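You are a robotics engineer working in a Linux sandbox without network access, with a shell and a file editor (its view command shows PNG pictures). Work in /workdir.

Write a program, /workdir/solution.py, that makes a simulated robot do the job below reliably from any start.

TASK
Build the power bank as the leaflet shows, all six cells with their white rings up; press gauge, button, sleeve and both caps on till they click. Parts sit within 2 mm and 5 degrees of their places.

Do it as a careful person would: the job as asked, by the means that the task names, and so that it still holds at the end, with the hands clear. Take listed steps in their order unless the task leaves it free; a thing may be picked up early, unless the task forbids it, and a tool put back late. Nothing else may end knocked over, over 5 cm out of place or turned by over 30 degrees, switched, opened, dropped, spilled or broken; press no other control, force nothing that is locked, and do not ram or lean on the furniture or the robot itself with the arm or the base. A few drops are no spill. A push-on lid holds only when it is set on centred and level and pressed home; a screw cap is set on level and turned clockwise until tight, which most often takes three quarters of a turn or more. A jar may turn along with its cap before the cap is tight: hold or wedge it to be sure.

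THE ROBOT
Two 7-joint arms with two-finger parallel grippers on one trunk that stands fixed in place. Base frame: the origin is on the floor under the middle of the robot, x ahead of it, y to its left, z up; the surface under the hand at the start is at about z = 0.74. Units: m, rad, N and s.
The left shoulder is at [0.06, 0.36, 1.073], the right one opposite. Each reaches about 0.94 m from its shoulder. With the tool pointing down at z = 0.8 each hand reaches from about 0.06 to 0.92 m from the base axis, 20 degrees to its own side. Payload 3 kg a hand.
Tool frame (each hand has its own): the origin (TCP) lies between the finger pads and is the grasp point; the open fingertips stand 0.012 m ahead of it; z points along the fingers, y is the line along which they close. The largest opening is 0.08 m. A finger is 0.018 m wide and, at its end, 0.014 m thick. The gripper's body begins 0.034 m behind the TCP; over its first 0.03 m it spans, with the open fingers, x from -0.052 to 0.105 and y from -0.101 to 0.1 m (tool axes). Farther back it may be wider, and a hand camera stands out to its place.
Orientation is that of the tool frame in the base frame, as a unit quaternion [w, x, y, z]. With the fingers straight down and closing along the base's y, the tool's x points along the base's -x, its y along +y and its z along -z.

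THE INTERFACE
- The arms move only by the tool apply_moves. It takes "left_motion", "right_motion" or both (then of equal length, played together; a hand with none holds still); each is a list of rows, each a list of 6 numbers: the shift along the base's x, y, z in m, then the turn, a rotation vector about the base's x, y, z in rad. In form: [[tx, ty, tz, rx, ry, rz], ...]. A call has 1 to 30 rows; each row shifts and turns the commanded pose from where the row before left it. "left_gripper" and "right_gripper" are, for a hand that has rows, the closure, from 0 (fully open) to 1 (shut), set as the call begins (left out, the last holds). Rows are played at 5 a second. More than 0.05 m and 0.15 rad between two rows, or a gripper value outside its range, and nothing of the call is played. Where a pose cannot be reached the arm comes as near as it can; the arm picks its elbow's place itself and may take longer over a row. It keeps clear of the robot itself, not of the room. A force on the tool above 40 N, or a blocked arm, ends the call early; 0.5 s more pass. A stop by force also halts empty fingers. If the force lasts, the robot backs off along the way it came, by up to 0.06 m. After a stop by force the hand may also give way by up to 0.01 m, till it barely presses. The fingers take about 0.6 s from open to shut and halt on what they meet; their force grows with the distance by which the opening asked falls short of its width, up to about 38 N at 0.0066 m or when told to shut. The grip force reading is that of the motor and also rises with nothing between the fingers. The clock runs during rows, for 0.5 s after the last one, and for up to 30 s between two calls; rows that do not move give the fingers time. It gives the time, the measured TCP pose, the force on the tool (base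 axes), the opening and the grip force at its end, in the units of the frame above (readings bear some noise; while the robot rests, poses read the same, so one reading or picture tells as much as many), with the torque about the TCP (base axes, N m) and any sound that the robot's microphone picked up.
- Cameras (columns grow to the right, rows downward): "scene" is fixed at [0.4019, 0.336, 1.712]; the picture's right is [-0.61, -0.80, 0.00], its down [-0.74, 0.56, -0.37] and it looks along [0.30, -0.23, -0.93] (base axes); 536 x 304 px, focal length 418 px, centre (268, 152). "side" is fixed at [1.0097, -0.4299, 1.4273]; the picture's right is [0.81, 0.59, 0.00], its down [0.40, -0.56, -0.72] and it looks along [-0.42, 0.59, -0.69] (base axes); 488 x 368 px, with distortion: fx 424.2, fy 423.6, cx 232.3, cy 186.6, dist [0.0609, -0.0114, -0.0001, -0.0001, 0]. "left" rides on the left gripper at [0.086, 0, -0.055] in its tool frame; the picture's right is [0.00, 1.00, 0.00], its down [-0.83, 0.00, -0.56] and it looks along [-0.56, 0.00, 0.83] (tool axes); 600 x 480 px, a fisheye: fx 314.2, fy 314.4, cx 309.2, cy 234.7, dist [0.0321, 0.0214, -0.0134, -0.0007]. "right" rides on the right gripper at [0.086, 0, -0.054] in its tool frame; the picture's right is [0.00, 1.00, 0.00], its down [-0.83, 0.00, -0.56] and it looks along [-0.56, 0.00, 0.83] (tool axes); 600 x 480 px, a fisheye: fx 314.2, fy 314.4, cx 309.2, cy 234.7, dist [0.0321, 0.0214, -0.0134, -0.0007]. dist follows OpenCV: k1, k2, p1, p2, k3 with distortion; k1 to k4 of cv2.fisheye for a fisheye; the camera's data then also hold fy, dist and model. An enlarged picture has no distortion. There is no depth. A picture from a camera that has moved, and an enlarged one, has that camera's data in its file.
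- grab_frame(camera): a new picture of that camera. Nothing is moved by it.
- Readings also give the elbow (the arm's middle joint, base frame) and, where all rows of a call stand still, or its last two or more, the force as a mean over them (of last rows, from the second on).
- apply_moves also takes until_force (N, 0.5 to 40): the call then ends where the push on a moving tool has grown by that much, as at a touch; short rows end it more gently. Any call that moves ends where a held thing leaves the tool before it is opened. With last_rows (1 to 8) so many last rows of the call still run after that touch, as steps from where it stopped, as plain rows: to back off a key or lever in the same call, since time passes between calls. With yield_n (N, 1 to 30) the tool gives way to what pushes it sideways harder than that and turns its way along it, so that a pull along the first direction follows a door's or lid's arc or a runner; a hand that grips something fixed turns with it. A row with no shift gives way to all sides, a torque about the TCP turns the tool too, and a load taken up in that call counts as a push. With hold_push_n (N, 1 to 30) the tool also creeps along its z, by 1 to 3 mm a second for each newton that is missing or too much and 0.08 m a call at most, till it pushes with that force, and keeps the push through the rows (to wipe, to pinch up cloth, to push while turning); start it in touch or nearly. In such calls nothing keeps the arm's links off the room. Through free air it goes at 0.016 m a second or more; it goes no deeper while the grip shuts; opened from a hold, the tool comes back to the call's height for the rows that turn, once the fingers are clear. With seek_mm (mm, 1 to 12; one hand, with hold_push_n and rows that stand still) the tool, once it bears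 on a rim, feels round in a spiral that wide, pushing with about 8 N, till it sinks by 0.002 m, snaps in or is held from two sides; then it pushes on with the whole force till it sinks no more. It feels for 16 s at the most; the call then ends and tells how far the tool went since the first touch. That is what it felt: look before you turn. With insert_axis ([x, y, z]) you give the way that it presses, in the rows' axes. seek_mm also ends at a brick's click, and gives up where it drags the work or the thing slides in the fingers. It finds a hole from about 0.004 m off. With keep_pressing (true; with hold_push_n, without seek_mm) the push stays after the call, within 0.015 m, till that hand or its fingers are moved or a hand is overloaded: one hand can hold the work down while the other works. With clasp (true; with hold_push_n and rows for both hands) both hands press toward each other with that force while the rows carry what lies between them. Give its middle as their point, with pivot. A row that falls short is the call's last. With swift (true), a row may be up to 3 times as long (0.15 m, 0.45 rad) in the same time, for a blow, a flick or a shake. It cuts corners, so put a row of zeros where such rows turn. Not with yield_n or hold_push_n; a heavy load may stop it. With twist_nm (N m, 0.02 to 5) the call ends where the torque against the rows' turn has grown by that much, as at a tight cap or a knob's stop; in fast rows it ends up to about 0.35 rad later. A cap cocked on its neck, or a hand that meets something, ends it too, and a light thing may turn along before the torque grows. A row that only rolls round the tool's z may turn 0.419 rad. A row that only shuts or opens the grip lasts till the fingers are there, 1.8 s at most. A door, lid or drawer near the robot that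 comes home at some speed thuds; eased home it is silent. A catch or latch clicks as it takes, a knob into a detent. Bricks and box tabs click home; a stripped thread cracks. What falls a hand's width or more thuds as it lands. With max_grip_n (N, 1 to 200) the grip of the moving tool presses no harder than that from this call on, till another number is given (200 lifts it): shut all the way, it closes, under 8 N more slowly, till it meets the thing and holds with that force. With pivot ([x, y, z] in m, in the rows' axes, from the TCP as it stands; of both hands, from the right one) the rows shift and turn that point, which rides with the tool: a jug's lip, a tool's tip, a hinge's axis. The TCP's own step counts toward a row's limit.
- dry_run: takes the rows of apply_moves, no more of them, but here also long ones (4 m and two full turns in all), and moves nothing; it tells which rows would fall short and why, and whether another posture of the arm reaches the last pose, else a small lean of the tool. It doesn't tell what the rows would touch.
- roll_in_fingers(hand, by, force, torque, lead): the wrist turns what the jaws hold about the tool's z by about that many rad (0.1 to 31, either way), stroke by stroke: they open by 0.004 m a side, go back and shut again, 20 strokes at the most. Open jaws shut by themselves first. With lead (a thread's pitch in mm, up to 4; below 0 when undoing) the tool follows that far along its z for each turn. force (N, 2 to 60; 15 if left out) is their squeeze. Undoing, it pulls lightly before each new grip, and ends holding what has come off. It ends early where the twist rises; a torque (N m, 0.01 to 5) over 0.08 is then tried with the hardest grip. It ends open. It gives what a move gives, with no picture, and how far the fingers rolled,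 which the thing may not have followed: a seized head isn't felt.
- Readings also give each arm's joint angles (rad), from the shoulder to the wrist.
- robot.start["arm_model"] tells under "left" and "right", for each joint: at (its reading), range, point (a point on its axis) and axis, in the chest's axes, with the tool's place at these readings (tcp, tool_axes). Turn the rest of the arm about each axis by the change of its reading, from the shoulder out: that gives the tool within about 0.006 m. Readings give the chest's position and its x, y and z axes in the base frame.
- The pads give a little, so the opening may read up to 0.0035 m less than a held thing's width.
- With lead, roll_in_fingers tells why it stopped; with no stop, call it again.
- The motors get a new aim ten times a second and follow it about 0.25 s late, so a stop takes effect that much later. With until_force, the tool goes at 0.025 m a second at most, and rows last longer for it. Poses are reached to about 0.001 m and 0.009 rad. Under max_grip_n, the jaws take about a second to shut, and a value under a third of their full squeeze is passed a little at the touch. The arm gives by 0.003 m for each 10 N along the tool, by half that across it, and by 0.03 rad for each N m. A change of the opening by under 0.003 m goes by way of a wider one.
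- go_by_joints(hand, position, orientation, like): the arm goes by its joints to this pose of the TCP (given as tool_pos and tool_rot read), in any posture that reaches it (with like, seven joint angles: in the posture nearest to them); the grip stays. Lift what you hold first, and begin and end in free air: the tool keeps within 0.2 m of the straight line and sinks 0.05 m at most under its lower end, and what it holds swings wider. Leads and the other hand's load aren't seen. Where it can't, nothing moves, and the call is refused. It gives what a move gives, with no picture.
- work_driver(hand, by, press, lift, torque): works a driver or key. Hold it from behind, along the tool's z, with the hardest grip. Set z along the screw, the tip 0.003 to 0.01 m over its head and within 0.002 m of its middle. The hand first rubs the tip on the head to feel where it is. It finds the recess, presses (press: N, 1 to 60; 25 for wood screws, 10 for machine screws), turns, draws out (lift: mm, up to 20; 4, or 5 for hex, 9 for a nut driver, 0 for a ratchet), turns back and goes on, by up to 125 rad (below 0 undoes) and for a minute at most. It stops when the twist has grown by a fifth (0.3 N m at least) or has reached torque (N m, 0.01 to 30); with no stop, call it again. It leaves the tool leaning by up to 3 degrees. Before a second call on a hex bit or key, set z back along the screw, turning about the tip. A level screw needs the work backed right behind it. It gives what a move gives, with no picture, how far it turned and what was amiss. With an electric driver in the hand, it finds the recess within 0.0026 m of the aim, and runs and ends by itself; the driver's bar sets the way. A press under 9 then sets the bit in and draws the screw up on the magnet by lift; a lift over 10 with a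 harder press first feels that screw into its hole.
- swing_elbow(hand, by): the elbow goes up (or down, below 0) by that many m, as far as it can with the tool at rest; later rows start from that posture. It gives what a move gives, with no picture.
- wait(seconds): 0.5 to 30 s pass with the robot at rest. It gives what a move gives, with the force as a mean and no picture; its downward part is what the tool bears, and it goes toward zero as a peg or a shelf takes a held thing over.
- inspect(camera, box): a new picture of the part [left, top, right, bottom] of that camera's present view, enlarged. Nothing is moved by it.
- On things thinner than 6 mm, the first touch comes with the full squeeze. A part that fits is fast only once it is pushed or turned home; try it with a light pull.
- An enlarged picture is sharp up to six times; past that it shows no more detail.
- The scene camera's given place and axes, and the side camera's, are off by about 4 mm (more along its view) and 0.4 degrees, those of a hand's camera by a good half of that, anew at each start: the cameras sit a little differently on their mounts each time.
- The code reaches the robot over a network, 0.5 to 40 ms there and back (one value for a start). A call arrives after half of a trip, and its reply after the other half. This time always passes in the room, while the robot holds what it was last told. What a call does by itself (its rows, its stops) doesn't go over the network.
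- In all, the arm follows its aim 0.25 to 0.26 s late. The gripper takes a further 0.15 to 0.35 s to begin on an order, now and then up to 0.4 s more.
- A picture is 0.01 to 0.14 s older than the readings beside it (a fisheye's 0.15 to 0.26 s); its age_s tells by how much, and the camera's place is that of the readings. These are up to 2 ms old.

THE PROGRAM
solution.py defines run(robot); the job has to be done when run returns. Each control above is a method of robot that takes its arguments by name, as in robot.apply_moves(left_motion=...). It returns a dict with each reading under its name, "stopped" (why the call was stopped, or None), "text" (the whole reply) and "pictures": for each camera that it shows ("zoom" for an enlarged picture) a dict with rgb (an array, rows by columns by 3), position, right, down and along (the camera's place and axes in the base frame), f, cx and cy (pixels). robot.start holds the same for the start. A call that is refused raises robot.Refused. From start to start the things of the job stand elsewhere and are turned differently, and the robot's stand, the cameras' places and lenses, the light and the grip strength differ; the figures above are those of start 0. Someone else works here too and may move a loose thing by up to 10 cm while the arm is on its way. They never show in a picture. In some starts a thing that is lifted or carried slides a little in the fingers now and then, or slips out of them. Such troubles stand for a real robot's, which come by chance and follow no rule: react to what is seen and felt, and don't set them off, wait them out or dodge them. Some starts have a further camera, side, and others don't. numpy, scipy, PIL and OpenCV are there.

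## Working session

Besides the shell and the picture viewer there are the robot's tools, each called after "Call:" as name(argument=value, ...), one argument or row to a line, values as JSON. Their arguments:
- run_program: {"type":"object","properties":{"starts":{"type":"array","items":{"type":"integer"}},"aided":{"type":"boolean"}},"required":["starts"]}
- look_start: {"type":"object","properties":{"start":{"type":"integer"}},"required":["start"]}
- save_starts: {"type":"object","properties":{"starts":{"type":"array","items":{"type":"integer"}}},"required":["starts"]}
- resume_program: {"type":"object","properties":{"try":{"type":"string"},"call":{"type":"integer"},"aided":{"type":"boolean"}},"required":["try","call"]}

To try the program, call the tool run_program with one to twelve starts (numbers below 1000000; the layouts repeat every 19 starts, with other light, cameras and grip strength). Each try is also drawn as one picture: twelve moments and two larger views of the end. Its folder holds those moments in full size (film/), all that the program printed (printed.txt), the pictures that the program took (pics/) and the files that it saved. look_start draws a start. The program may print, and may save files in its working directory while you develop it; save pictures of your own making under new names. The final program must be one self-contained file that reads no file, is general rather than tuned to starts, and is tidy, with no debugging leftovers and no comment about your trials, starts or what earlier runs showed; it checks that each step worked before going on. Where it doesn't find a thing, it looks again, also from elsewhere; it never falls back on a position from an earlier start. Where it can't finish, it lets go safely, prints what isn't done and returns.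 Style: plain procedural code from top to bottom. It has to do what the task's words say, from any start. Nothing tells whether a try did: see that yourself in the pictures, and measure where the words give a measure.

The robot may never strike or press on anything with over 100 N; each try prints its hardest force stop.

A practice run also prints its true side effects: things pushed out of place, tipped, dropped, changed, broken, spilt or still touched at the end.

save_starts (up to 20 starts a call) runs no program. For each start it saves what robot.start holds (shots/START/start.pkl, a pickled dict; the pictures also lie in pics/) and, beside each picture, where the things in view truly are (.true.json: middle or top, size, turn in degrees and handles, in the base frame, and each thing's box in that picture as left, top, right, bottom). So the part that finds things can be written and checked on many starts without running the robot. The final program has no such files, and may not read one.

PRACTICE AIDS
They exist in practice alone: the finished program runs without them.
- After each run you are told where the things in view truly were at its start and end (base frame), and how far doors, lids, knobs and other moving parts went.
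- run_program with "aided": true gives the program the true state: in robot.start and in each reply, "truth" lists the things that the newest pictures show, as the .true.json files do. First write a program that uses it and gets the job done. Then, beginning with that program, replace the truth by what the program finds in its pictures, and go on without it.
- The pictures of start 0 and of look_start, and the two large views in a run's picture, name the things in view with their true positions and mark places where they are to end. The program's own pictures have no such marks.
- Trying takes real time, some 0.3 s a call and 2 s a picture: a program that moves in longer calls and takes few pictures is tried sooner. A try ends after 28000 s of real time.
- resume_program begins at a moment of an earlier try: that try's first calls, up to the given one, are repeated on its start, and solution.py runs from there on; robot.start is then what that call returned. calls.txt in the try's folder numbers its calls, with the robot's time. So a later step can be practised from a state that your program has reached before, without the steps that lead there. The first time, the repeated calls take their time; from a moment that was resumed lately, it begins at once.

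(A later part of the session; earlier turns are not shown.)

```bash
cd /workdir; cat src/p6*
```

```text
# ---------------------------------------------------------------- planning how to take a thing and where to put it

def sides(width, length, height):
    return [(0, y, height, 90, width) for y in (0, -18, 18)] + [(0, 0, height, 0, length)]


# Where each part can be pinched: the point, the yaw of the fingers (0: closing along its y; None: along its z), and its width.
# The last pinch of each is at its middle.
PINCHES = {
    "foot": sides(48, 69, 7), "green": sides(44, 65, 1), "grey": sides(44, 65, 6), "red": sides(44, 65, 5),
    "yellow": sides(43, 64, 1), "top cap": sides(52.2, 73.2, 6), "sleeve": sides(52.3, 73.3, 72) + [(0, 0, 40, 90, 52.3)],
    "cell": [(0, 0, height, 0, 18.3) for height in (10, 32, 55)] + [(0, 0, 32.4, None, 64.8)],
    "blue": [(0, 23, 8, 90, 15.4), (0, 23, 8, 0, 8), (0, 0, 1, 90, 43)],
    "gauge": [(0, 0, 5, 90, 26), (0, 0, 5, 0, 12)],
    "button": [(0, 0, 5, 0, 10)],
    "dust cap": [(0, 0, 13, 90, 12), (0, 0, 13, 0, 4), (0, 0, 8, 90, 19), (0, 0, 8, 0, 12)],
}
# The tilts (degrees) at which a part can be let go: from those up to 45 it falls upright, at the others it lies.
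RELEASES = {"cell": (0, 90), "sleeve": (0, 15, 90), "gauge": (0, 15, 30, 90, 118), "button": (0, 15, 28, 90, 118),
            "dust cap": (0, 7, 62, 90, 117)}
# Where the stack can be held to slide it: the height of the fingertips on that part, their yaw, and its width.
HANDLES = {"red": [(1.8, 90, 44), (1.8, 0, 65, 1)], "sleeve": [(55, 90, 52.3)]}
HALF_TURN = pose(rotation=yawed(np.pi))
PAD_POINTS = grid(np.arange(-8.25, 9, 1.5), [0], np.arange(-3.75, 12, 1.5)) * MM
TIGHT, ROOMY, PASSING = 3 * MM, 6 * MM, 13 * MM


def is_round(thing):
    return KINDS[thing["name"]][1] == 0


def has_thin_edges(thing, width):
    return thing["name"] in ("green", "yellow", "blue") and width > 0.04


def loose_things():
    return [thing for thing in without(STATE["things"], *STATE["stack"]) if thing["name"] not in SQUARELY]


def upright_grip(x, y, tips, yaw, width, cost=0.0):
    """A grip from above: the tool's pose in the part's frame, with the fingertips at that height."""
    frame = pose(np.array([x, y, tips + 12]) * MM, yawed(np.radians(yaw)) @ DOWN)
    return {"tool": frame, "centre": frame[:3, 3] * [0, 1, 1], "width": width * MM, "cost": cost}


@lru_cache(maxsize=None)
def pinches_of(name):
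    """All grips at a part's pinches, leaning or not, that get enough of it between the pads, grouped by their direction."""
    shape, groups = SHAPES[name], []
    points = some(shape["cloud"], 400)
    offsets = grid(np.arange(-8, 9, 2), [0], np.arange(-14, -3, 0.75)) * MM
    for *centre, yaw, width in PINCHES[name]:
        for lean in np.arange(48) * np.pi / 24:
            rotation = turn(np.radians([90, 0, 0] if yaw is None else [0, 0, yaw])) @ turn([0, lean, 0]) @ DOWN
            places = np.array(centre) * MM + offsets @ rotation.T
            pads = places[:, None] + (PAD_POINTS + [0, (width / 2 - 0.6) * MM, 0]) @ rotation.T
            area = 2.25 * np.sum(stuff(shape, pads) > 0, 1)
            local, boxes = (points - places[:, None]) @ rotation, gripper_boxes((width + 2) * MM)
            fine, fine_deeper = [(area > 8) & (box_distance(boxes, local - [0, 0, deeper]).min(1) > 0.4 * MM)
                                 for deeper in (0, 0.9 * MM)]
            costs = 1.4 - np.sqrt(np.minimum(area / 150, 1)) + 20 * np.abs(offsets[:, 0]) + 0.4 * ~fine_deeper \
                + (width > 62) + norm(np.array(centre[:2])) / 60
            groups.append((np.array(centre) * MM, width * MM, rotation, places[fine], offsets[fine, 0], costs[fine]))
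    return groups


def leaning_grips(thing, upward):
    """Grips that keep the fingers off the table, both as the thing lies and with that direction of it up.

    For each direction these are the best grip, the best that clears a tray's edge, and those set off to either side.
    A thin board can also be pinched with just the corners of the fingers.
    """
    ups, grips = np.array([thing["pose"][2, :3], upward]), []
    floors = (thing["shape"]["cloud"] @ ups.T).min(0)
    for centre, width, rotation, places, offsets, costs in pinches_of(thing["name"]):
        if (ups @ rotation[:, 2]).max() < -0.17 and len(places):
            tips = grid([-9, 9], np.array([-1, 1]) * (width / MM / 2 + 17), [12]) * MM @ rotation.T
            clearance = ((places[:, None] + tips) @ ups.T - floors).min(1)
            costs = costs - np.minimum(clearance.min(1) / (6 * MM), 0.4)
            choices = [(clearance.min(1) > 0.45 * MM) & (clearance[:, 0] > rise) & side
                       for rise in (0, 5.6 * MM) for side in (True, offsets < -3 * MM, offsets > 3 * MM)]
            grips += [{"tool": pose(places[best], rotation), "centre": centre, "width": width, "cost": costs[best]}
                      for best in {np.argmin(costs + 9 * ~choice) for choice in choices if choice.any()}]
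            if not choices[0].any() and has_thin_edges(thing, width) and ups[0] @ ups[1] > 0.995:
                corner = rotation @ [-9 * np.sign(ups[0] @ rotation[:, 0]), 0, 12] * MM
                place = centre - corner + ups[0] * (floors[0] + 0.5 * MM - centre @ ups[0])
                grips.append({"tool": pose(place, rotation), "centre": centre, "width": width, "cost": 4.0})
    return grips


def opening_for(width, margin):
    return min(0.08, width + 2 * margin)


@lru_cache(maxsize=200)
def gripper_points(width, margin):
    """Points on the gripper, open for that width, and on the way that its fingers close; each with the room it needs."""
    boxes, points = gripper_boxes(opening_for(width, margin)), []
    boxes[:3, 0, 1] = width / 2
    for number, (low, high) in enumerate(boxes):
        box = grid(*[np.linspace(a, b, int((b - a) / (5 * MM if number < 2 else 14 * MM)) + 2) for a, b in zip(low, high)])
        box = box[((box == low) | (box == high)).any(1)]
        room = np.full((len(box), 1), 0.35 * MM if number == 0 else 1.2 * margin)
        points += [np.c_[box, room], np.c_[box * [1, -1, 1], room]]
    return np.vstack(points)


def headroom(heights, frames, points):
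    """For each tool pose, how far the points stay over the heights, beyond the room that they need."""
    if len(frames) > 400:
        return np.r_[headroom(heights, frames[:400], points), headroom(heights, frames[400:], points)]
    placed = frames[:, :3].astype(np.float32) @ np.r_[points[:, :3].T, np.ones((1, len(points)))].astype(np.float32)
    return (placed[:, 2] - points[:, 3] - heights_at(heights, placed.swapaxes(1, 2))).min(1)


def wrist_room(hand, frames, maps):
    points = wrist_points(hand, frames)
    return (points[..., 2] - WRIST_RADIUS - heights_at(maps["wrist"], points)).min(1)


def tray_corners():
    return np.vstack([corners(thing) for thing in STATE["things"] if "tray" in thing["name"]])


def obstacles(things):
    """Maps of the heights over which the fingers, with either margin, and the wrist have to stay."""
    heights = ground(things)
    maps = {margin: widened(heights, spread) for margin, spread in ((TIGHT, TIGHT / 2), (ROOMY, ROOMY), (PASSING, PASSING))}
    heights[:ground_cells(tray_corners() - 0.07)[:, 0].min()] = 0
    return maps | dict(wrist=cv2.dilate(heights, np.ones((round(2 * WRIST_RADIUS / GROUND_PITCH) + 1,) * 2)))


def pose_costs(hand, frames, width, maps):
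    """How awkward each tool pose is, infinite where it is out of reach or the gripper would hit something.

    Also gives the margin by which the fingers may open there.
    """
    costs = np.maximum(strain(hand, frames), strain(hand, frames + pose([0, 0, 0.07]) - np.eye(4)))
    fine, margins = np.isfinite(costs) & (wrist_room(hand, frames, maps) > 0), np.zeros(len(frames))
    sight = np.c_[np.linspace([25, 0, -3], [86, 0, -70], 8) * MM, np.zeros(8)]
    for margin, extra in ((TIGHT, sight[:0]), (ROOMY, sight)):
        for points in (gripper_points(width, margin)[::23], np.vstack([gripper_points(width, margin), extra])):
            fine[fine] = headroom(maps[margin], frames[fine], points) > 0
        margins[fine] = margin
    outward = unit((frames[:, :3, 3] - SHOULDER[hand]) * [1, 1, 0])
    costs += 3 * (1 + frames[:, 2, 2]) + (margins < ROOMY) + 0.1 * np.sum(frames[:, :3, 0] * outward, 1)
    for failed_hand, failed, weight in STATE["failures"]:
        alike = (norm(frames[:, :3, 3] - failed[:3, 3]) < 0.02) & (np.sum(frames[:, :3, :3] * failed[:3, :3], (1, 2)) > 2.8)
        costs += weight * alike * (hand == failed_hand)
    return np.where((margins > 0) & (costs < 14), costs, np.inf), margins


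def stands(thing):
    return abs(thing["pose"][2, 2]) > 0.95


def goes_between(thing, frame, width):
    """Whether the fingers, open for that width at that pose in the thing's frame, stay clear of it."""
    return box_distance(gripper_boxes(opening_for(width, ROOMY)), into(frame, thing["shape"]["outline"][::2])).min() > MM


def picks(thing, grips, maps, twists=()):
    """The ways to take a thing with one of the grips, the best first.

    The fingers may come down turned about a round thing's axis, or askew by one of the twists, which closing them undoes.
    """
    angles = [0] if not is_round(thing) else np.arange(24) * np.pi / 12 if stands(thing) else [0, -0.18, 0.18]
    twists, found = [] if is_round(thing) and stands(thing) else twists, []
    turns = np.array([pose(rotation=turn(each)) for each in [*np.outer(angles, UP), *np.outer(twists, thing["pose"][2, :3])]])
    for width in {grip["width"] for grip in grips}:
        group = [dict(grip, tool=grip["tool"] @ flip) for grip in grips if grip["width"] == width for flip in (np.eye(4), HALF_TURN)]
        spins = np.array([pose(grip["centre"]) @ turns @ pose(-grip["centre"]) for grip in group])
        frames = spins @ np.array([grip["tool"] for grip in group])[:, None]
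        for hand in HANDS:
            costs, margins = np.reshape(pose_costs(hand, thing["pose"] @ frames.reshape(-1, 4, 4), width, maps), (2, len(group), -1))
            for row, column in np.argwhere(np.isfinite(costs) & (np.arange(len(turns)) >= len(angles))):
                clear = margins[row, column] == ROOMY and goes_between(thing, frames[row, column], width)
                costs[row, column] += 1 + 1.7 * abs(twists[column - len(angles)]) if clear else np.inf
            found += [{"thing": thing, "hand": hand, "grip": grip, "spin": spins[row, best], "margin": margins[row, best],
                       "cost": costs[row, best] + grip["cost"] + 0.2 * (hand != STATE["hand"])}
                      for row, (grip, best) in enumerate(zip(group, costs.argmin(1))) if np.isfinite(costs[row, best])]
    return sorted(found, key=lambda pick: pick["cost"])


def grip_frame(plan):
    return plan["thing"]["pose"] @ plan["spin"] @ plan["grip"]["tool"]


def transfers(ways, goals, goal_costs, maps):
    """The ways to take a thing, each completed by those of the goals that it can be brought to, the best first."""
    plans = []
    for pick in ways:
        if len(plans) < 150 and len(goals):
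            costs, margins = pose_costs(pick["hand"], goals @ pick["grip"]["tool"], pick["grip"]["width"], maps)
            costs += goal_costs + pick["cost"]
            plans += [dict(pick, goal=goals[best], put_margin=margins[best], cost=costs[best])
                      for best in np.argsort(costs)[:10] if np.isfinite(costs[best])]
    return sorted(plans, key=lambda plan: plan["cost"])


def member(name):
    return next(thing for thing in STATE["stack"] if thing["name"] == name)


def seats_on(base, step):
    """The poses in which a step's part may sit on its base."""
    goals = base["pose"] @ step["seats"]
    return goals[goals[:, :3, 1] @ member("blue")["pose"][:3, 1] > 0] if step["name"] == "top cap" else goals


def near_seat(step, targets, distance):
    """A plan without a grip for a target that was seen to lie within that distance of its seat, or None."""
    for thing in [each for each in targets if "views" in each and "seats" in step and not is_round(each)]:
        base = member(step["base"])
        for goal in seats_on(base, step):
            if norm(corners(thing) - corners(dict(thing, pose=goal))).max() < distance:
                return {"thing": thing, "hand": STATE["hand"], "seat": inverse(base["pose"]) @ goal}
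    return None


def insertions(step, thing, things, base=None):
    """The ways to take a thing from where it lies straight to its seat."""
    if tilt_of(thing["pose"]) > 0.35 or "seats" not in step:
        return []
    base, others = base or member(step["base"]), without(things, thing)
    ways = picks(thing, step["grips"], obstacles(others))
    plans = transfers(ways, seats_on(base, step), 0, obstacles(without(others, *STATE["stack"])))
    return [dict(plan, seat=inverse(base["pose"]) @ plan["goal"]) for plan in plans]


def distances_from(mask):
    return cv2.distanceTransform((~mask).astype(np.uint8), cv2.DIST_L2, 5) * GROUND_PITCH


def work_area():
    """A map of the part of the table that the trays span."""
    hull = cv2.convexHull(ground_cells(tray_corners())[:, ::-1].astype(np.int32))
    return cv2.fillConvexPoly(np.zeros(GROUND_SIZE, np.uint8), hull, 1) > 0


def reach_costs(places):
    return 12 * np.maximum(np.maximum(*[norm(places - SHOULDER[hand][:2]) for hand in HANDS]) - 0.72, 0)


def free_places(thing, upward, things, keep_from, fineness=1):
    """Poses, with that direction of the thing up, on free and flat places that both arms reach well; and their costs."""
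    heights, lying = ground(without(things, thing)), resting(thing["name"], turn(swing(upward, UP)), 0)
    outline, highs = np.vstack([cloud(lying)[::3], corners(lying)]) * [1, 1, 0], widened(heights, 4.5 * MM)
    free = distances_from((widened(heights, GROUND_PITCH) > heights + MM) | (heights > TABLE_Z + 6 * MM) | ~work_area())
    places = (grid(*map(np.arange, GROUND_SIZE)).reshape(*GROUND_SIZE, 2) + 0.5) * GROUND_PITCH + GROUND_LOW
    costs = reach_costs(places) + 15 * np.maximum(norm(outline).max() + 0.03 - free, 0) \
        + 10 * np.maximum(0.125 - distances_from(heights > TABLE_Z + 0.035), 0) \
        + 20 * (is_round(thing) or thing["name"] == "foot") * np.maximum(tray_corners()[:, 0].min() + 0.1 - places[..., 0], 0)
    for point, distance in keep_from + [(place, 0.05) for name, place in STATE["mistakes"] if name == "place"]:
        costs += 60 * np.maximum(distance - norm(places - point[:2]), 0)
    costs[free < np.ptp(outline[:, :2], axis=0).min() / 2] = np.inf
    goals, goal_costs = [], []
    for number in range(24 * fineness ** 2):
        cell = np.unravel_index(costs.argmin(), GROUND_SIZE)
        if np.isinf(costs[cell]) or len(goals) >= 100 * fineness ** 2:
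            break
        for yaw in (np.arange(12) + number % 2 / 2) * np.pi / 6:
            frame = pose([*places[cell], heights[cell]], yawed(yaw))
            if heights_at(highs, out_of(frame, outline)).max() < heights_at(heights, out_of(frame, outline)).min() + MM:
                goals.append(frame @ lying["pose"])
                goal_costs.append(costs[cell])
        spacing = (0.03 + len(goals) * 0.4 * MM / fineness ** 2) / fineness
        cv2.circle(costs, (int(cell[1]), int(cell[0])), int(spacing / GROUND_PITCH), np.inf, -1)
    return np.array(goals), np.array(goal_costs)


def releases(thing):
    return RELEASES.get(thing["name"], (0, 15, 30, 45))[:None if tilt_of(thing["pose"]) > 0.15 else 1]


def stagings(thing, things, tilt, keep_from):
    """The ways to set a thing down on a free place with that tilt (degrees), the best first."""
    up, plans, maps = thing["pose"][2, :3], [], obstacles(without(things, thing))
    for way in [unit(up * [1, 1, 0])] if up[2] > -0.94 or not tilt else np.vstack([np.eye(3)[:2], -np.eye(3)[:2]]):
        upward = np.sin(np.radians(tilt)) * way + np.cos(np.radians(tilt)) * UP
        ways = picks(thing, leaning_grips(thing, upward), maps, (-0.3, 0.3) if stands(thing) else ())
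        plans += transfers(ways, *free_places(thing, upward, things, keep_from), maps) if ways else []
    return sorted(plans, key=lambda plan: plan["cost"])


def settled(thing, frame):
    """The thing as it comes to rest when it is let go in that pose."""
    thing = dict(thing, pose=frame)
    if tilt_of(frame) > 0.8:
        return thing
    return dict(thing, pose=pose([*middle(thing)[:2], cloud(thing)[:, 2].min()], yawed(yaw_of(frame))))


def distinct(plans, weight):
    """The first of these plans for each goal; a turn counts with that weight against a shift."""
    kept = []
    for plan in plans:
        if all(norm(((plan["goal"] - each["goal"]) * [weight, weight, weight, 1]).ravel()) > 0.03 for each in kept):
            kept.append(plan)
    return kept


def step_nearer(step, thing, things, tilts):
    """A transfer to a free place after which the thing can go to its seat, or at least lies nearer to upright."""
    others, now = without(things, thing), np.degrees(tilt_of(thing["pose"]))
    keep_from = room_for_later_parts(things) if "next" in step else []
    for tilt in tilts:
        plans = distinct(stagings(thing, things, tilt, keep_from), 0.1)[:12]
        for plan in plans:
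            later = settled(thing, plan["goal"])
            if tilt > 45:
                leads_on = tilt < now - 20 or step_nearer(step, later, others, [each for each in tilts if each < tilt - 20])
            elif "next" in step:
                leads_on = plan["cost"] < plans[0]["cost"] + 1.5 and any(
                    insertions(step["next"], each, others, later) for each in others if each["name"] == step["next"]["name"])
            else:
                leads_on = insertions(step, later, others)
            if leads_on:
                return plan
        if plans and tilt <= 45 and "next" in step:
            return plans[0]
    return None


def turning_over(thing, things):
    """The best way to take a flat part that lies upside down squarely from behind, for the other hand to take over."""
    if thing["name"] not in FLAT or tilt_of(thing["pose"]) < 1.8:
        return None
    grips = [grip for grip in leaning_grips(thing, thing["pose"][2, :3]) if grip["tool"][2, 2] > 0.85 and grip["centre"][1] == 0]
    return next(iter(picks(thing, grips, obstacles(without(things, thing)), (-0.3, 0.3) if stands(thing) else ())), None)


def points_over(upper, lower):
    points = cloud(upper)
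    over = (stuff(lower["shape"], into(lower["pose"], points[:, None] - np.arange(1, 60)[:, None] * 0.8 * MM * UP)) > 0).any(1)
    return np.sum(over & (points[:, 2] > heights_at(ground([lower]), points) - MM))


def is_covered(thing, things):
    """Whether another loose thing lies on or over this one."""
    return any(points_over(each, thing) > max(12, points_over(thing, each))
               for each in without(things, thing, *STATE["stack"]) if each["name"] not in SQUARELY
               and norm(middle(each) - middle(thing)) < each["shape"]["radius"] + thing["shape"]["radius"])


def room_for_later_parts(things):
    """Places, each with a distance, from which the power bank has to keep for the hand to get at the later parts."""
    places = [(middle(thing), 0.09) for thing in things if thing["name"] not in (*SQUARELY, "foot", "green", "grey", "cell")]
    return places + [(out_of(thing["pose"], np.array([0, y, 0])), distance) for thing in things if thing["name"] == "yellow"
                     for y, distance in ((-0.075, 0.095), (-0.04, 0.1), (0, 0.115), (0.04, 0.1), (0.075, 0.095))]


def plan_among(step, targets, things):
    """The best next transfer of one of the targets, if these were all the things: to its seat, or else nearer to that."""
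    targets = [thing for thing in targets if not is_covered(thing, things)]
    seatings = [plan for thing in targets for plan in insertions(step, thing, things)[:1]]
    for thing in sorted(targets, key=lambda each: -tilt_of(each["pose"])):
        tilts = releases(thing) if not seatings else [0] if tilt_of(thing["pose"]) > 0.35 else []
        plan = turning_over(thing, things) or step_nearer(step, thing, things, tilts)
        if plan:
            return plan
    return min(seatings, key=lambda plan: plan["cost"] - 0.5 * ("views" in plan["thing"]), default=None)


def clearing(step, targets):
    """A transfer of a thing that is in the way of the targets or of their seat, to where it no longer is; or None."""
    things, places = STATE["things"], np.array([middle(thing) for thing in targets + STATE["stack"][:1]])
    in_the_way = sorted(without(loose_things(), targets[0]),
                        key=lambda thing: norm(places - middle(thing)).min() - 2 * cloud(thing)[:, 2].max())[:6]
    if not plan_among(step, targets, without(things, *in_the_way)):
        return None
    for thing in in_the_way[::-1]:
        if len(in_the_way) > 1 and plan_among(step, targets, without(things, *without(in_the_way, thing))):
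            in_the_way = without(in_the_way, thing)
    for thing in [each for each in in_the_way if not is_covered(each, things)]:
        keep_from = [(place, 0.11 + thing["shape"]["radius"]) for place in places]
        for tilt in releases(thing):
            for plan in distinct(stagings(thing, things, tilt, keep_from), 0.01)[:4]:
                if plan_among(step, targets, without(things, *in_the_way) + [settled(thing, plan["goal"])]):
                    return plan
    return None


def snatching(targets):
    """A transfer of a target, just as it lies and with the fingers as far askew as need be, to where there is room."""
    things, plans = STATE["things"], []
    for thing in [each for each in targets if not is_covered(each, things)]:
        up, maps = thing["pose"][2, :3], obstacles(without(things, thing))
        ways = picks(thing, leaning_grips(thing, up), maps, np.outer([1, -1], [0.2, 0.4, 0.6, 0.8, 1.0]).ravel())
        keep_from = [(middle(thing), 0.06)] + [(middle(foot), 0.14) for foot in STATE["stack"][:1]]
        plans += transfers(ways, *free_places(thing, up, things, keep_from, 2), maps)[:1]
    return min(plans, key=lambda plan: plan["cost"], default=None)


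def making_room(targets):
    """A plan to slide the stack, held by its sleeve or its upper spacer, over flat ground away from the targets; or None."""
    handles = [each for each in STATE["stack"] if each["name"] in HANDLES]
    if not handles or middle(targets[0])[2] > TABLE_Z + 0.06:
        return None
    foot, others = STATE["stack"][0], without(STATE["things"], *STATE["stack"])
    maps, centre = obstacles(others), middle(foot)
    shifts = np.array([np.outer(np.arange(21) * 5 * MM, yawed(angle)[0]) for angle in np.arange(36) * np.pi / 18])
    outline = centre + 1.04 * (cloud(foot) - centre)
    uneven = np.sum(np.abs(heights_at(ground(others), outline + shifts[:, :, None]) - foot["pose"][2, 3]) > 2 * MM, -1)
    costs = reach_costs((centre + shifts)[..., :2]) + 3 * ~heights_at(work_area(), centre + shifts - [0.04, 0, 0])
    for thing in loose_things():
        weight = 40 if any(thing is each for each in targets) else 8
        costs += weight * np.maximum(0.11 + thing["shape"]["radius"] - norm((centre + shifts - middle(thing))[..., :2]), 0)
    gains = (costs[0, 0] - costs) * (np.maximum.accumulate(uneven, 1) <= uneven[0, 0] + 2)
    for pick in picks(handles[-1], [upright_grip(0, 0, *grip) for grip in HANDLES[handles[-1]["name"]]], maps):
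        for shift in [shifts.reshape(-1, 3)[best] for best in np.argsort(-gains.ravel())[:80] if gains.ravel()[best] > 0.4]:
            frames = np.array([shifted(grip_frame(pick), part * shift) for part in np.arange(1, 9) / 8])
            if np.isfinite(pose_costs(pick["hand"], frames, pick["grip"]["width"], maps)[0]).all():
                return dict(pick, shift=shift, goal=shifted(pick["thing"]["pose"], shift))
    return None


def next_transfer(step, targets):
    """The next transfer for a step: of one of the targets, or else of a thing that is in the way; or None.

    As a last resort, the targets or the stack are just moved apart, or the targets are taken to lie higher than they seem to.
    """
    for thing in loose_things():
        if is_round(thing) and not stands(thing):
            thing["pose"] = thing["pose"] @ pose(rotation=yawed(np.arctan2(thing["pose"][2, 1], thing["pose"][2, 0])))
        if thing["name"] == "sleeve" and thing["pose"][2, 2] < -0.5:
            thing["pose"] = turned_over(thing, (180, 0, 0))
    plan = plan_among(step, targets, STATE["things"]) or clearing(step, targets)
    if plan or not all("views" in thing for thing in targets):
        return plan
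    plan = snatching(targets) or making_room(targets)
    for _ in range(2):
        for thing in [] if plan else targets:
            thing["pose"] = shifted(thing["pose"], 1.2 * MM * UP)
        plan = plan or plan_among(step, targets, STATE["things"]) or snatching(targets)
    return plan
```

```bash
cd /workdir; grep -n "^def " src/p5_find.py; sed -n '/^def find_stack/,$p' src/p5_find.py
```

```text
6:def ground_cells(points):
10:def ground(things):
25:def widened(heights, margin):
30:def heights_at(heights, points):
70:def white_balance(views):
80:def flatten(view):
101:def paint(mask, things, place):
113:def build_field(views, explained=(), levels=LEVELS[:23]):
141:def some(points, count):
145:def pattern(thing):
165:def field_sum(field, points, channels, weight):
179:def pattern_scores(field, name, across, along, faces, ring):
196:def resting(name, rotation, floor):
203:def guesses(field, name, rest, floors):
228:def clashes(thing, things):
239:def views_of(thing, views):
243:def turned_over(thing, angles):
249:def choose_pose(thing, frames, views, radii, things):
257:def find_ring(cell, views, things):
275:def may_have_tumbled(name):
279:def tell_sides(thing, views, radii, things):
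287:def laid_flat(thing, things):
304:def locate(thing, views, radii, things, slack=LOOSE):
316:def best_apart(tried, things, count):
325:def find_kind(field, views, name, count, things, floors):
344:def find_on_stack(views, name, things):
355:def find_things(views, field, known):
376:def find_stack(views, field):
393:def photograph_table(hand, columns):
414:def survey():
def find_stack(views, field):
    """Finds what has been built, near its last place or else wherever its top part shows."""
    stack, tried = STATE["stack"], []
    top = [thing for thing in stack if thing["name"] not in ("cell", "gauge", "button", "dust cap")][-1]
    height = (top["pose"][2, 3] - stack[0]["pose"][2, 3]) / MM
    for frame in [top["pose"]] + [each[1] for each in guesses(field, top["name"], (0, 0), [height, height + 5])[:4]]:
        for twist in (0, np.pi):
            change = frame @ pose(rotation=yawed(twist)) @ inverse(top["pose"])
            group = [dict(thing, pose=change @ thing["pose"]) for thing in stack]
            tried.append((refine(group, views_of(group[0], views), (7, 5, 3.5, 3), slack=LEVEL, every=2), group))
        if tried[0][0] > 0.4:
            break
    scores = [score + 0.05 * (number == 0) for number, (score, _) in enumerate(tried)]
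    for thing, found in zip(stack, tried[np.argmax(scores)][1]):
        thing["pose"] = found["pose"]


def photograph_table(hand, columns):
    """Pictures of the table in front of this arm from three sides, from other places at each survey."""
    use(hand)
    views, offset = [], 0.025 * np.sin(STATE["surveys"] * np.array([2.0, 1.3, 0.0]))
    for (x, y), yaw, order in (((0.76, 0.1), -1.4, 1), ((0.6, 0.0), 0.0, -1), ((0.75, -0.1), 1.25, 1)):
        for column in columns[::order]:
            rotation = yawed(yaw) @ DOWN
            frame = pose([x, column + y, 1.055] + offset - rotation @ STATE["mount"][hand][:3, 3], rotation)
            while strain(hand, frame) >= 1 and frame[0, 3] > 0.5:
                frame = shifted(frame, [-0.01, 0, 0])
            with suppress(Trouble):
                move(hand, [[frame]])
            views += [shoot(hand, grid(row + np.array([-0.125, 0, 0.125]), column + np.array([-0.13, 0, 0.13]), [TABLE_Z]))
                      for row in (0.635, 0.865)]
    with suppress(Trouble):
        move(hand, [[HOME[hand]]])
    if hand not in STATE["white"]:
        STATE["white"][hand] = white_balance(views)
    return views


def survey():
    """Finds all things anew. Those that were last known over the stack, or near that, may have landed on it."""
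    STATE["strays"] |= {thing["name"] for foot in STATE["stack"][:1] for thing in without(STATE["things"], *STATE["stack"])
                        if norm((middle(thing) - middle(foot))[:2]) < 0.15 and cloud(thing)[:, 2].min() > foot["pose"][2, 3] + 3 * MM
                        and thing["name"] not in SQUARELY}
    views = photograph_table("right", [-0.16]) + photograph_table("left", [0.08, 0.32, 0.56])
    field = build_field(views)
    if STATE["stack"]:
        find_stack(views, field)
    STATE.update(things=find_things(views, field, STATE["stack"]), unsure=False, surveys=STATE["surveys"] + 1)
```

```bash
cd /workdir; grep -nE "PLAN|TROUBLE|heard|>>" runs/038_start137/log.txt | tail -32 | cut -c1-170; cat dev/lg.sh; cat dev/mv.sh
```

```text
971:1232 1749.1 PLAN dust cap : dust cap left seat cost 0.1 from (727.72 154.93 740.00) yaw 17.06 tilt 0.00 to (741.41 52.98 826.69) yaw 43.52 tilt 0.03 w 12 m 0.006 tool
986:1241 1764.3 PLAN dust cap : dust cap left seat cost -0.1 from (726.12 154.33 741.24) yaw -163.09 tilt 0.48 to (741.04 53.26 826.69) yaw -136.31 tilt 0.03 w 12 m 0.006
992:1254 1784.3 ## heard: thud
993:1255 1786.6 >> Trouble with the dust cap: the dust cap is not between the fingers.
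1017:1299 1836.2 NO PLAN dust cap 0.8s
1028:1303 1851.5     TROUBLE in examine the dust cap is not where it was
1030:1303 1851.5   TROUBLE in examine_anyhow the dust cap is not where it was
1032:1303 1851.5 >> Trouble with the dust cap: the dust cap is not where it was.
1058:1349 1903.3 PLAN dust cap : dust cap left stage cost 1.9 from (756.39 25.59 842.12) yaw 111.55 tilt 117.88 to (629.60 -77.82 750.77) yaw 30.00 tilt 62.00 w 12 m 0.00
1068:1355 1918.4 PLAN dust cap : dust cap left seat cost 0.1 from (752.12 35.86 830.89) yaw -135.47 tilt 0.00 to (741.92 54.32 826.70) yaw -136.43 tilt 0.03 w 12 m 0.006 
1074:1361 1925.5   TROUBLE in take the dust cap has moved
1076:1361 1925.5 >> Trouble with the dust cap: the dust cap has moved.
1100:1402 1971.0 PLAN dust cap : dust cap left seat cost -0.2 from (646.78 -88.46 745.00) yaw 33.44 tilt 0.00 to (742.11 54.37 826.70) yaw 43.49 tilt 0.03 w 12 m 0.006 to
1115:1410 1989.2 PLAN dust cap : dust cap left seat cost -0.2 from (646.18 -88.62 745.00) yaw -144.35 tilt 0.00 to (741.17 53.34 826.71) yaw -136.30 tilt 0.03 w 12 m 0.00
1130:1451 2041.7     ## heard: pop
1136:1489 2083.3     ## heard: snap
1138:1506 2104.6     ## heard: pop
1140:1520 2122.9     ## heard: snap
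1142:1525 2131.3       ## heard: pop
1146:1571 2182.9     ## heard: snap
1148:1576 2191.7     ## heard: pop
1150:1622 2241.2     ## heard: snap
1152:1631 2255.1     ## heard: pop
1154:1658 2285.5     ## heard: snap
1156:1663 2294.1     ## heard: pop
1158:1704 2338.9     ## heard: snap
1160:1709 2347.7       ## heard: pop
1164:1755 2399.1     ## heard: snap
1166:1772 2420.5     ## heard: pop
1168:1796 2448.2     ## heard: snap
1172:1817 2476.6 >> The dust cap is in place.
1174:1818 2481.0 >> Not done: a click with the dust cap.
#!/bin/sh
# usage: lg.sh run from to [all]
awk -v a=$2 -v b=$3 '$1>=a && $1<=b' /workdir/runs/$1/log.txt | grep -v '^ *[0-9]* *[0-9.]*     \(cell tray\|board tray\|leaflet\)' | { [ -n "$4" ] && cat || grep -v "refine\|  grip (\|let_go done\|set_down done"; } | cut -c1-${W:-190}
#!/bin/sh
awk -v a=$2 -v b=$3 '$1>=a && $1<=b' /workdir/runs/$1/moves.txt | sed 's/stops so far: [0-9]*, the hardest at [0-9]* N//; s/(\(left\|right\) hand): the force on the tool//; s/; the command.*//; s/changed by as much as was asked/F/' | cut -c1-${W:-150}
```

```bash
cd /workdir; W=170 dev/lg.sh 038_start137 1410 1460; W=130 dev/mv.sh 038_start137 1418 1470; ls runs/038_start137/v | awk -F_ '$1>=1405' | head -30
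```

```text
1410 1989.2   choose dust cap (646.16 -88.70 745.75) yaw -144.83 tilt 0.90
1410 1989.2 EXAMINE dust cap (646.18 -88.62 745.00) yaw -144.35 tilt 0.00  flat  1.8s
1410 1989.2 PLAN dust cap : dust cap left seat cost -0.2 from (646.18 -88.62 745.00) yaw -144.35 tilt 0.00 to (741.17 53.34 826.71) yaw -136.30 tilt 0.03 w 12 m 0.006 too
1422 2004.5 TAKE dust cap (645.62 -88.86 757.24) yaw -144.16 tilt 0.05  flat  0.1s
1429 2013.0 AIM dust cap (741.08 54.10 839.22) yaw -136.20 tilt 0.40  flat  0.2s
1445 2032.8 feel_in done True
1451 2041.7     ## heard: pop
1418 1999.3 l settle<take 2 (645.90 -87.40 768.30) yaw -54.77 tilt 0.11 F [-0.4  0.6 -0.3] gap 24.0/0 q0.7 
1419 2000.2 l settle<take 2 (645.30 -86.90 767.40) yaw -54.77 tilt 0.11 F [-0.1  0.  -1. ] gap 24.0/0 q0.7 
1420 2001.1 l settle<take 2 (644.80 -88.00 767.50) yaw -54.16 tilt 0.11 F [-0.5 -0.8  0.4] gap 24.0/0 q0.7 
1421 2003.0 l close_on<take 5 (644.70 -88.00 767.80) yaw -54.16 tilt 0.11 F [-0.5 -0.2  1.3] gap 11.0/39 q0.7 
1422 2004.5 l move<take 5 (645.60 -88.80 780.00) yaw -54.16 tilt 0.11 F [-1.   0.5  0. ] gap 11.0/41 q0.7 
1423 2005.9 l move<travel<aim<aim 4 (645.40 -88.70 812.80) yaw -54.16 tilt 0.11 F [-0.5 -0.7  0.3] gap 11.0/40 q0.7 
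1424 2009.4 l move<travel<aim<aim 15 (740.50 52.50 868.90) yaw -46.56 tilt 0.16 F [ 0.  -0.3 -0.3] gap 11.0/40 q0.6 
1426 2010.6 l move<travel<aim<aim 3 (740.00 53.60 869.60) yaw -46.56 tilt 0.11 F [ 0.1  0.  -0.1] gap 11.0/40 q0.6 
1427 2011.9 l move<travel<aim<aim 4 (740.50 55.00 861.80) yaw -46.16 tilt 0.11 F [ 1.1 -0.3 -0.4] gap 11.0/40 q0.6 
1428 2013.0 l move<aim<aim<insert 3 (740.60 54.90 862.00) yaw -46.16 tilt 0.11 F [-0.1  0.4  0.9] gap 11.0/40 q0.6 
1430 2014.3 l feel_in<insert 3 (739.00 55.40 857.10) yaw -46.05 tilt 0.47 F [ 0.   0.2 -0.7] gap 11.0/40 q0.6 
1431 2016.2 l lower<feel_in<insert 13 (739.40 55.30 854.60) yaw -46.05 tilt 0.47 F [ 0.3 -1.5  1. ] gap 11.0/40 q0.6 stopped in ro
1432 2017.3 l feel_in<insert 3 (739.00 54.60 856.20) yaw -46.05 tilt 0.47 F [0.2 0.6 0.2] gap 11.0/40 q0.6 
1433 2018.9 l lower<feel_in<insert 12 (739.40 55.10 854.90) yaw -46.05 tilt 0.47 F [0.5 0.9 1.5] gap 11.0/40 q0.6 stopped in row 5
1434 2020.0 l feel_in<insert 3 (738.90 54.10 856.90) yaw -46.56 tilt 0.46 F [-0.3  0.  -0.6] gap 11.0/40 q0.6 
1435 2021.8 l lower<feel_in<insert 13 (738.40 54.30 854.70) yaw -46.56 tilt 0.46 F [0.5 0.8 1.6] gap 11.0/40 q0.6 stopped in row 7
1436 2023.0 l feel_in<insert 3 (738.70 55.40 857.20) yaw -46.56 tilt 0.46 F [-0.2  0.3  0.8] gap 11.0/40 q0.6 
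1437 2024.7 l lower<feel_in<insert 13 (739.10 55.30 854.90) yaw -46.56 tilt 0.46 F [-0.1  0.1  0.9] gap 11.0/40 q0.6 stopped in ro
1438 2026.5 l rub<feel_in<insert 6 (739.50 54.10 853.50) yaw -46.56 tilt 0.46 F [-0.2  0.  -0.7] gap 11.0/40 q0.6 
1439 2027.4 l bear_down<feel_in<insert 2 (739.30 54.00 852.40) yaw -46.52 tilt 0.47 F [ 0.3 -0.1  0.5] gap 11.0/40 q0.6 
1440 2028.3 l bear_down<feel_in<insert 2 (739.30 54.00 852.50) yaw -46.52 tilt 0.47 F [-0.1  0.7  0. ] gap 11.0/40 q0.6 
1441 2029.2 l bear_down<feel_in<insert 2 (739.60 54.10 851.50) yaw -46.52 tilt 0.47 F [0.6 0.1 0.7] gap 11.0/40 q0.6 
1442 2030.1 l bear_down<feel_in<insert 2 (739.60 54.10 851.50) yaw -46.52 tilt 0.47 F [0.2 0.8 0.1] gap 11.0/40 q0.6 
1443 2031.0 l bear_down<feel_in<insert 2 (740.50 54.10 850.60) yaw -46.52 tilt 0.47 F [-0.9  0.8  0.2] gap 11.0/40 q0.6 
1444 2031.9 l bear_down<feel_in<insert 2 (740.00 54.40 850.30) yaw -46.52 tilt 0.47 F [0.2 0.3 0.3] gap 11.0/40 q0.6 
1445 2032.8 l bear_down<feel_in<insert 2 (739.80 54.50 849.50) yaw -46.52 tilt 0.47 F [-0.3 -0.1  0.4] gap 11.0/40 q0.6 
1446 2034.7 l let_go<insert 5 (739.90 54.50 849.50) yaw -46.52 tilt 0.47 F [ 0.4 -0.1  0. ] gap 24.1/0 q0.6 
1447 2036.0 l move<let_go<insert 4 (740.00 55.70 865.60) yaw -46.52 tilt 0.47 F [0.4 1.  0.3] gap 24.1/0 q0.6 
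1448 2037.2 l move<travel<press_home<secure 3 (739.90 55.00 870.20) yaw -46.52 tilt 0.47 F [ 0.2  0.3 -0.6] gap 24.1/0 q0.6 
1449 2038.7 l move<travel<press_home<secure 5 (740.40 54.70 867.90) yaw -46.52 tilt 0.11 F [-0.1 -0.2 -0.3] gap 24.1/0 q0.6 
1450 2040.6 l press_home<secure 5 (740.40 54.70 867.90) yaw -46.52 tilt 0.11 F [ 0.8  0.5 -0.3] gap 0.0/31 q0.6 
1451 2041.7 l press_home<secure 3 (740.20 53.30 853.70) yaw -46.52 tilt 0.16 F [-0.4  0.2  4.3] gap 0.0/31 q0.6 heard: pop
1452 2042.6 l press_home<secure 2 (739.30 51.30 867.40) yaw -46.52 tilt 0.11 F [0.  0.4 0. ] gap 0.0/31 q0.6 
1453 2043.8 l press_home<secure 3 (740.70 53.90 853.90) yaw -46.67 tilt 0.26 F [0.9 0.  4.5] gap 0.0/31 q0.5 
1454 2044.7 l press_home<secure 2 (740.70 55.50 866.80) yaw -46.52 tilt 0.11 F [0.1 0.3 0. ] gap 0.0/30 q0.5 
1455 2045.8 l press_home<secure 3 (741.60 53.90 853.90) yaw -46.52 tilt 0.26 F [-1.3  1.7  5.5] gap 0.0/31 q0.5 
1456 2046.7 l press_home<secure 2 (742.80 52.00 866.50) yaw -46.52 tilt 0.11 F [-0.4  0.2 -0.1] gap 0.0/31 q0.5 
1457 2047.8 l press_home<secure 3 (739.60 53.60 853.90) yaw -46.52 tilt 0.26 F [ 0.8 -0.1  5.6] gap 0.0/31 q0.5 
1458 2048.7 l press_home<secure 2 (738.00 54.30 867.50) yaw -46.52 tilt 0.11 F [-0.2  0.3  0. ] gap 0.0/31 q0.5 
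1459 2049.8 l press_home<secure 3 (740.70 54.20 853.80) yaw -46.67 tilt 0.23 F [-1.8  1.   7.3] gap 0.0/31 q0.5 
1460 2050.7 l press_home<secure 2 (741.80 54.80 867.50) yaw -46.52 tilt 0.11 F [ 0.1 -0.2  0. ] gap 0.0/31 q0.5 
1461 2051.8 l press_home<secure 3 (741.40 54.10 854.00) yaw -46.52 tilt 0.26 F [ 0.4 -0.3  5.8] gap 0.0/31 q0.5 
1462 2052.8 l press_home<secure 2 (739.20 50.40 863.50) yaw -46.52 tilt 0.11 F [-0.8  0.  -0.1] gap 0.0/31 q0.5 
1463 2053.9 l press_home<secure 3 (741.40 53.10 853.90) yaw -46.52 tilt 0.16 F [-1.3  1.3  6.3] gap 0.0/31 q0.5 
1464 2054.8 l press_home<secure 2 (740.30 56.30 868.10) yaw -46.52 tilt 0.11 F [-0.4  0.4 -0.2] gap 0.0/31 q0.5 
1465 2055.9 l press_home<secure 3 (741.40 54.10 854.00) yaw -46.52 tilt 0.26 F [-0.3  1.2  6.1] gap 0.0/31 q0.6 
1466 2056.8 l press_home<secure 2 (743.40 54.50 868.60) yaw -46.52 tilt 0.11 F [-0.7  0.   0.1] gap 0.0/30 q0.6 
1467 2057.9 l press_home<secure 3 (741.90 53.30 853.80) yaw -46.52 tilt 0.26 F [-2.1  0.7  7.2] gap 0.0/31 q0.6 
1468 2058.8 l press_home<secure 2 (739.20 52.80 868.50) yaw -46.52 tilt 0.11 F [ 0.1  0.7 -0.3] gap 0.0/31 q0.6 
1469 2059.9 l press_home<secure 3 (740.30 54.00 854.10) yaw -46.52 tilt 0.26 F [-2.6  1.2  8. ] gap 0.0/32 q0.6 
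1470 2060.8 l bear_down<press_home<secure 2 (740.40 54.00 854.10) yaw -46.52 tilt 0.26 F [-2.5  0.4  8.1] gap 0.0/31 q0.6 
1406_check_stack_blue.jpg
1408_examine_dustcap.jpg
1410_examine_dustcap.jpg
1414_take_dustcap.jpg
1425_aim_dustcap.jpg
1429_aim_dustcap.jpg
1480_sits_right_dustcap.jpg
1482_sits_right_dustcap.jpg
```

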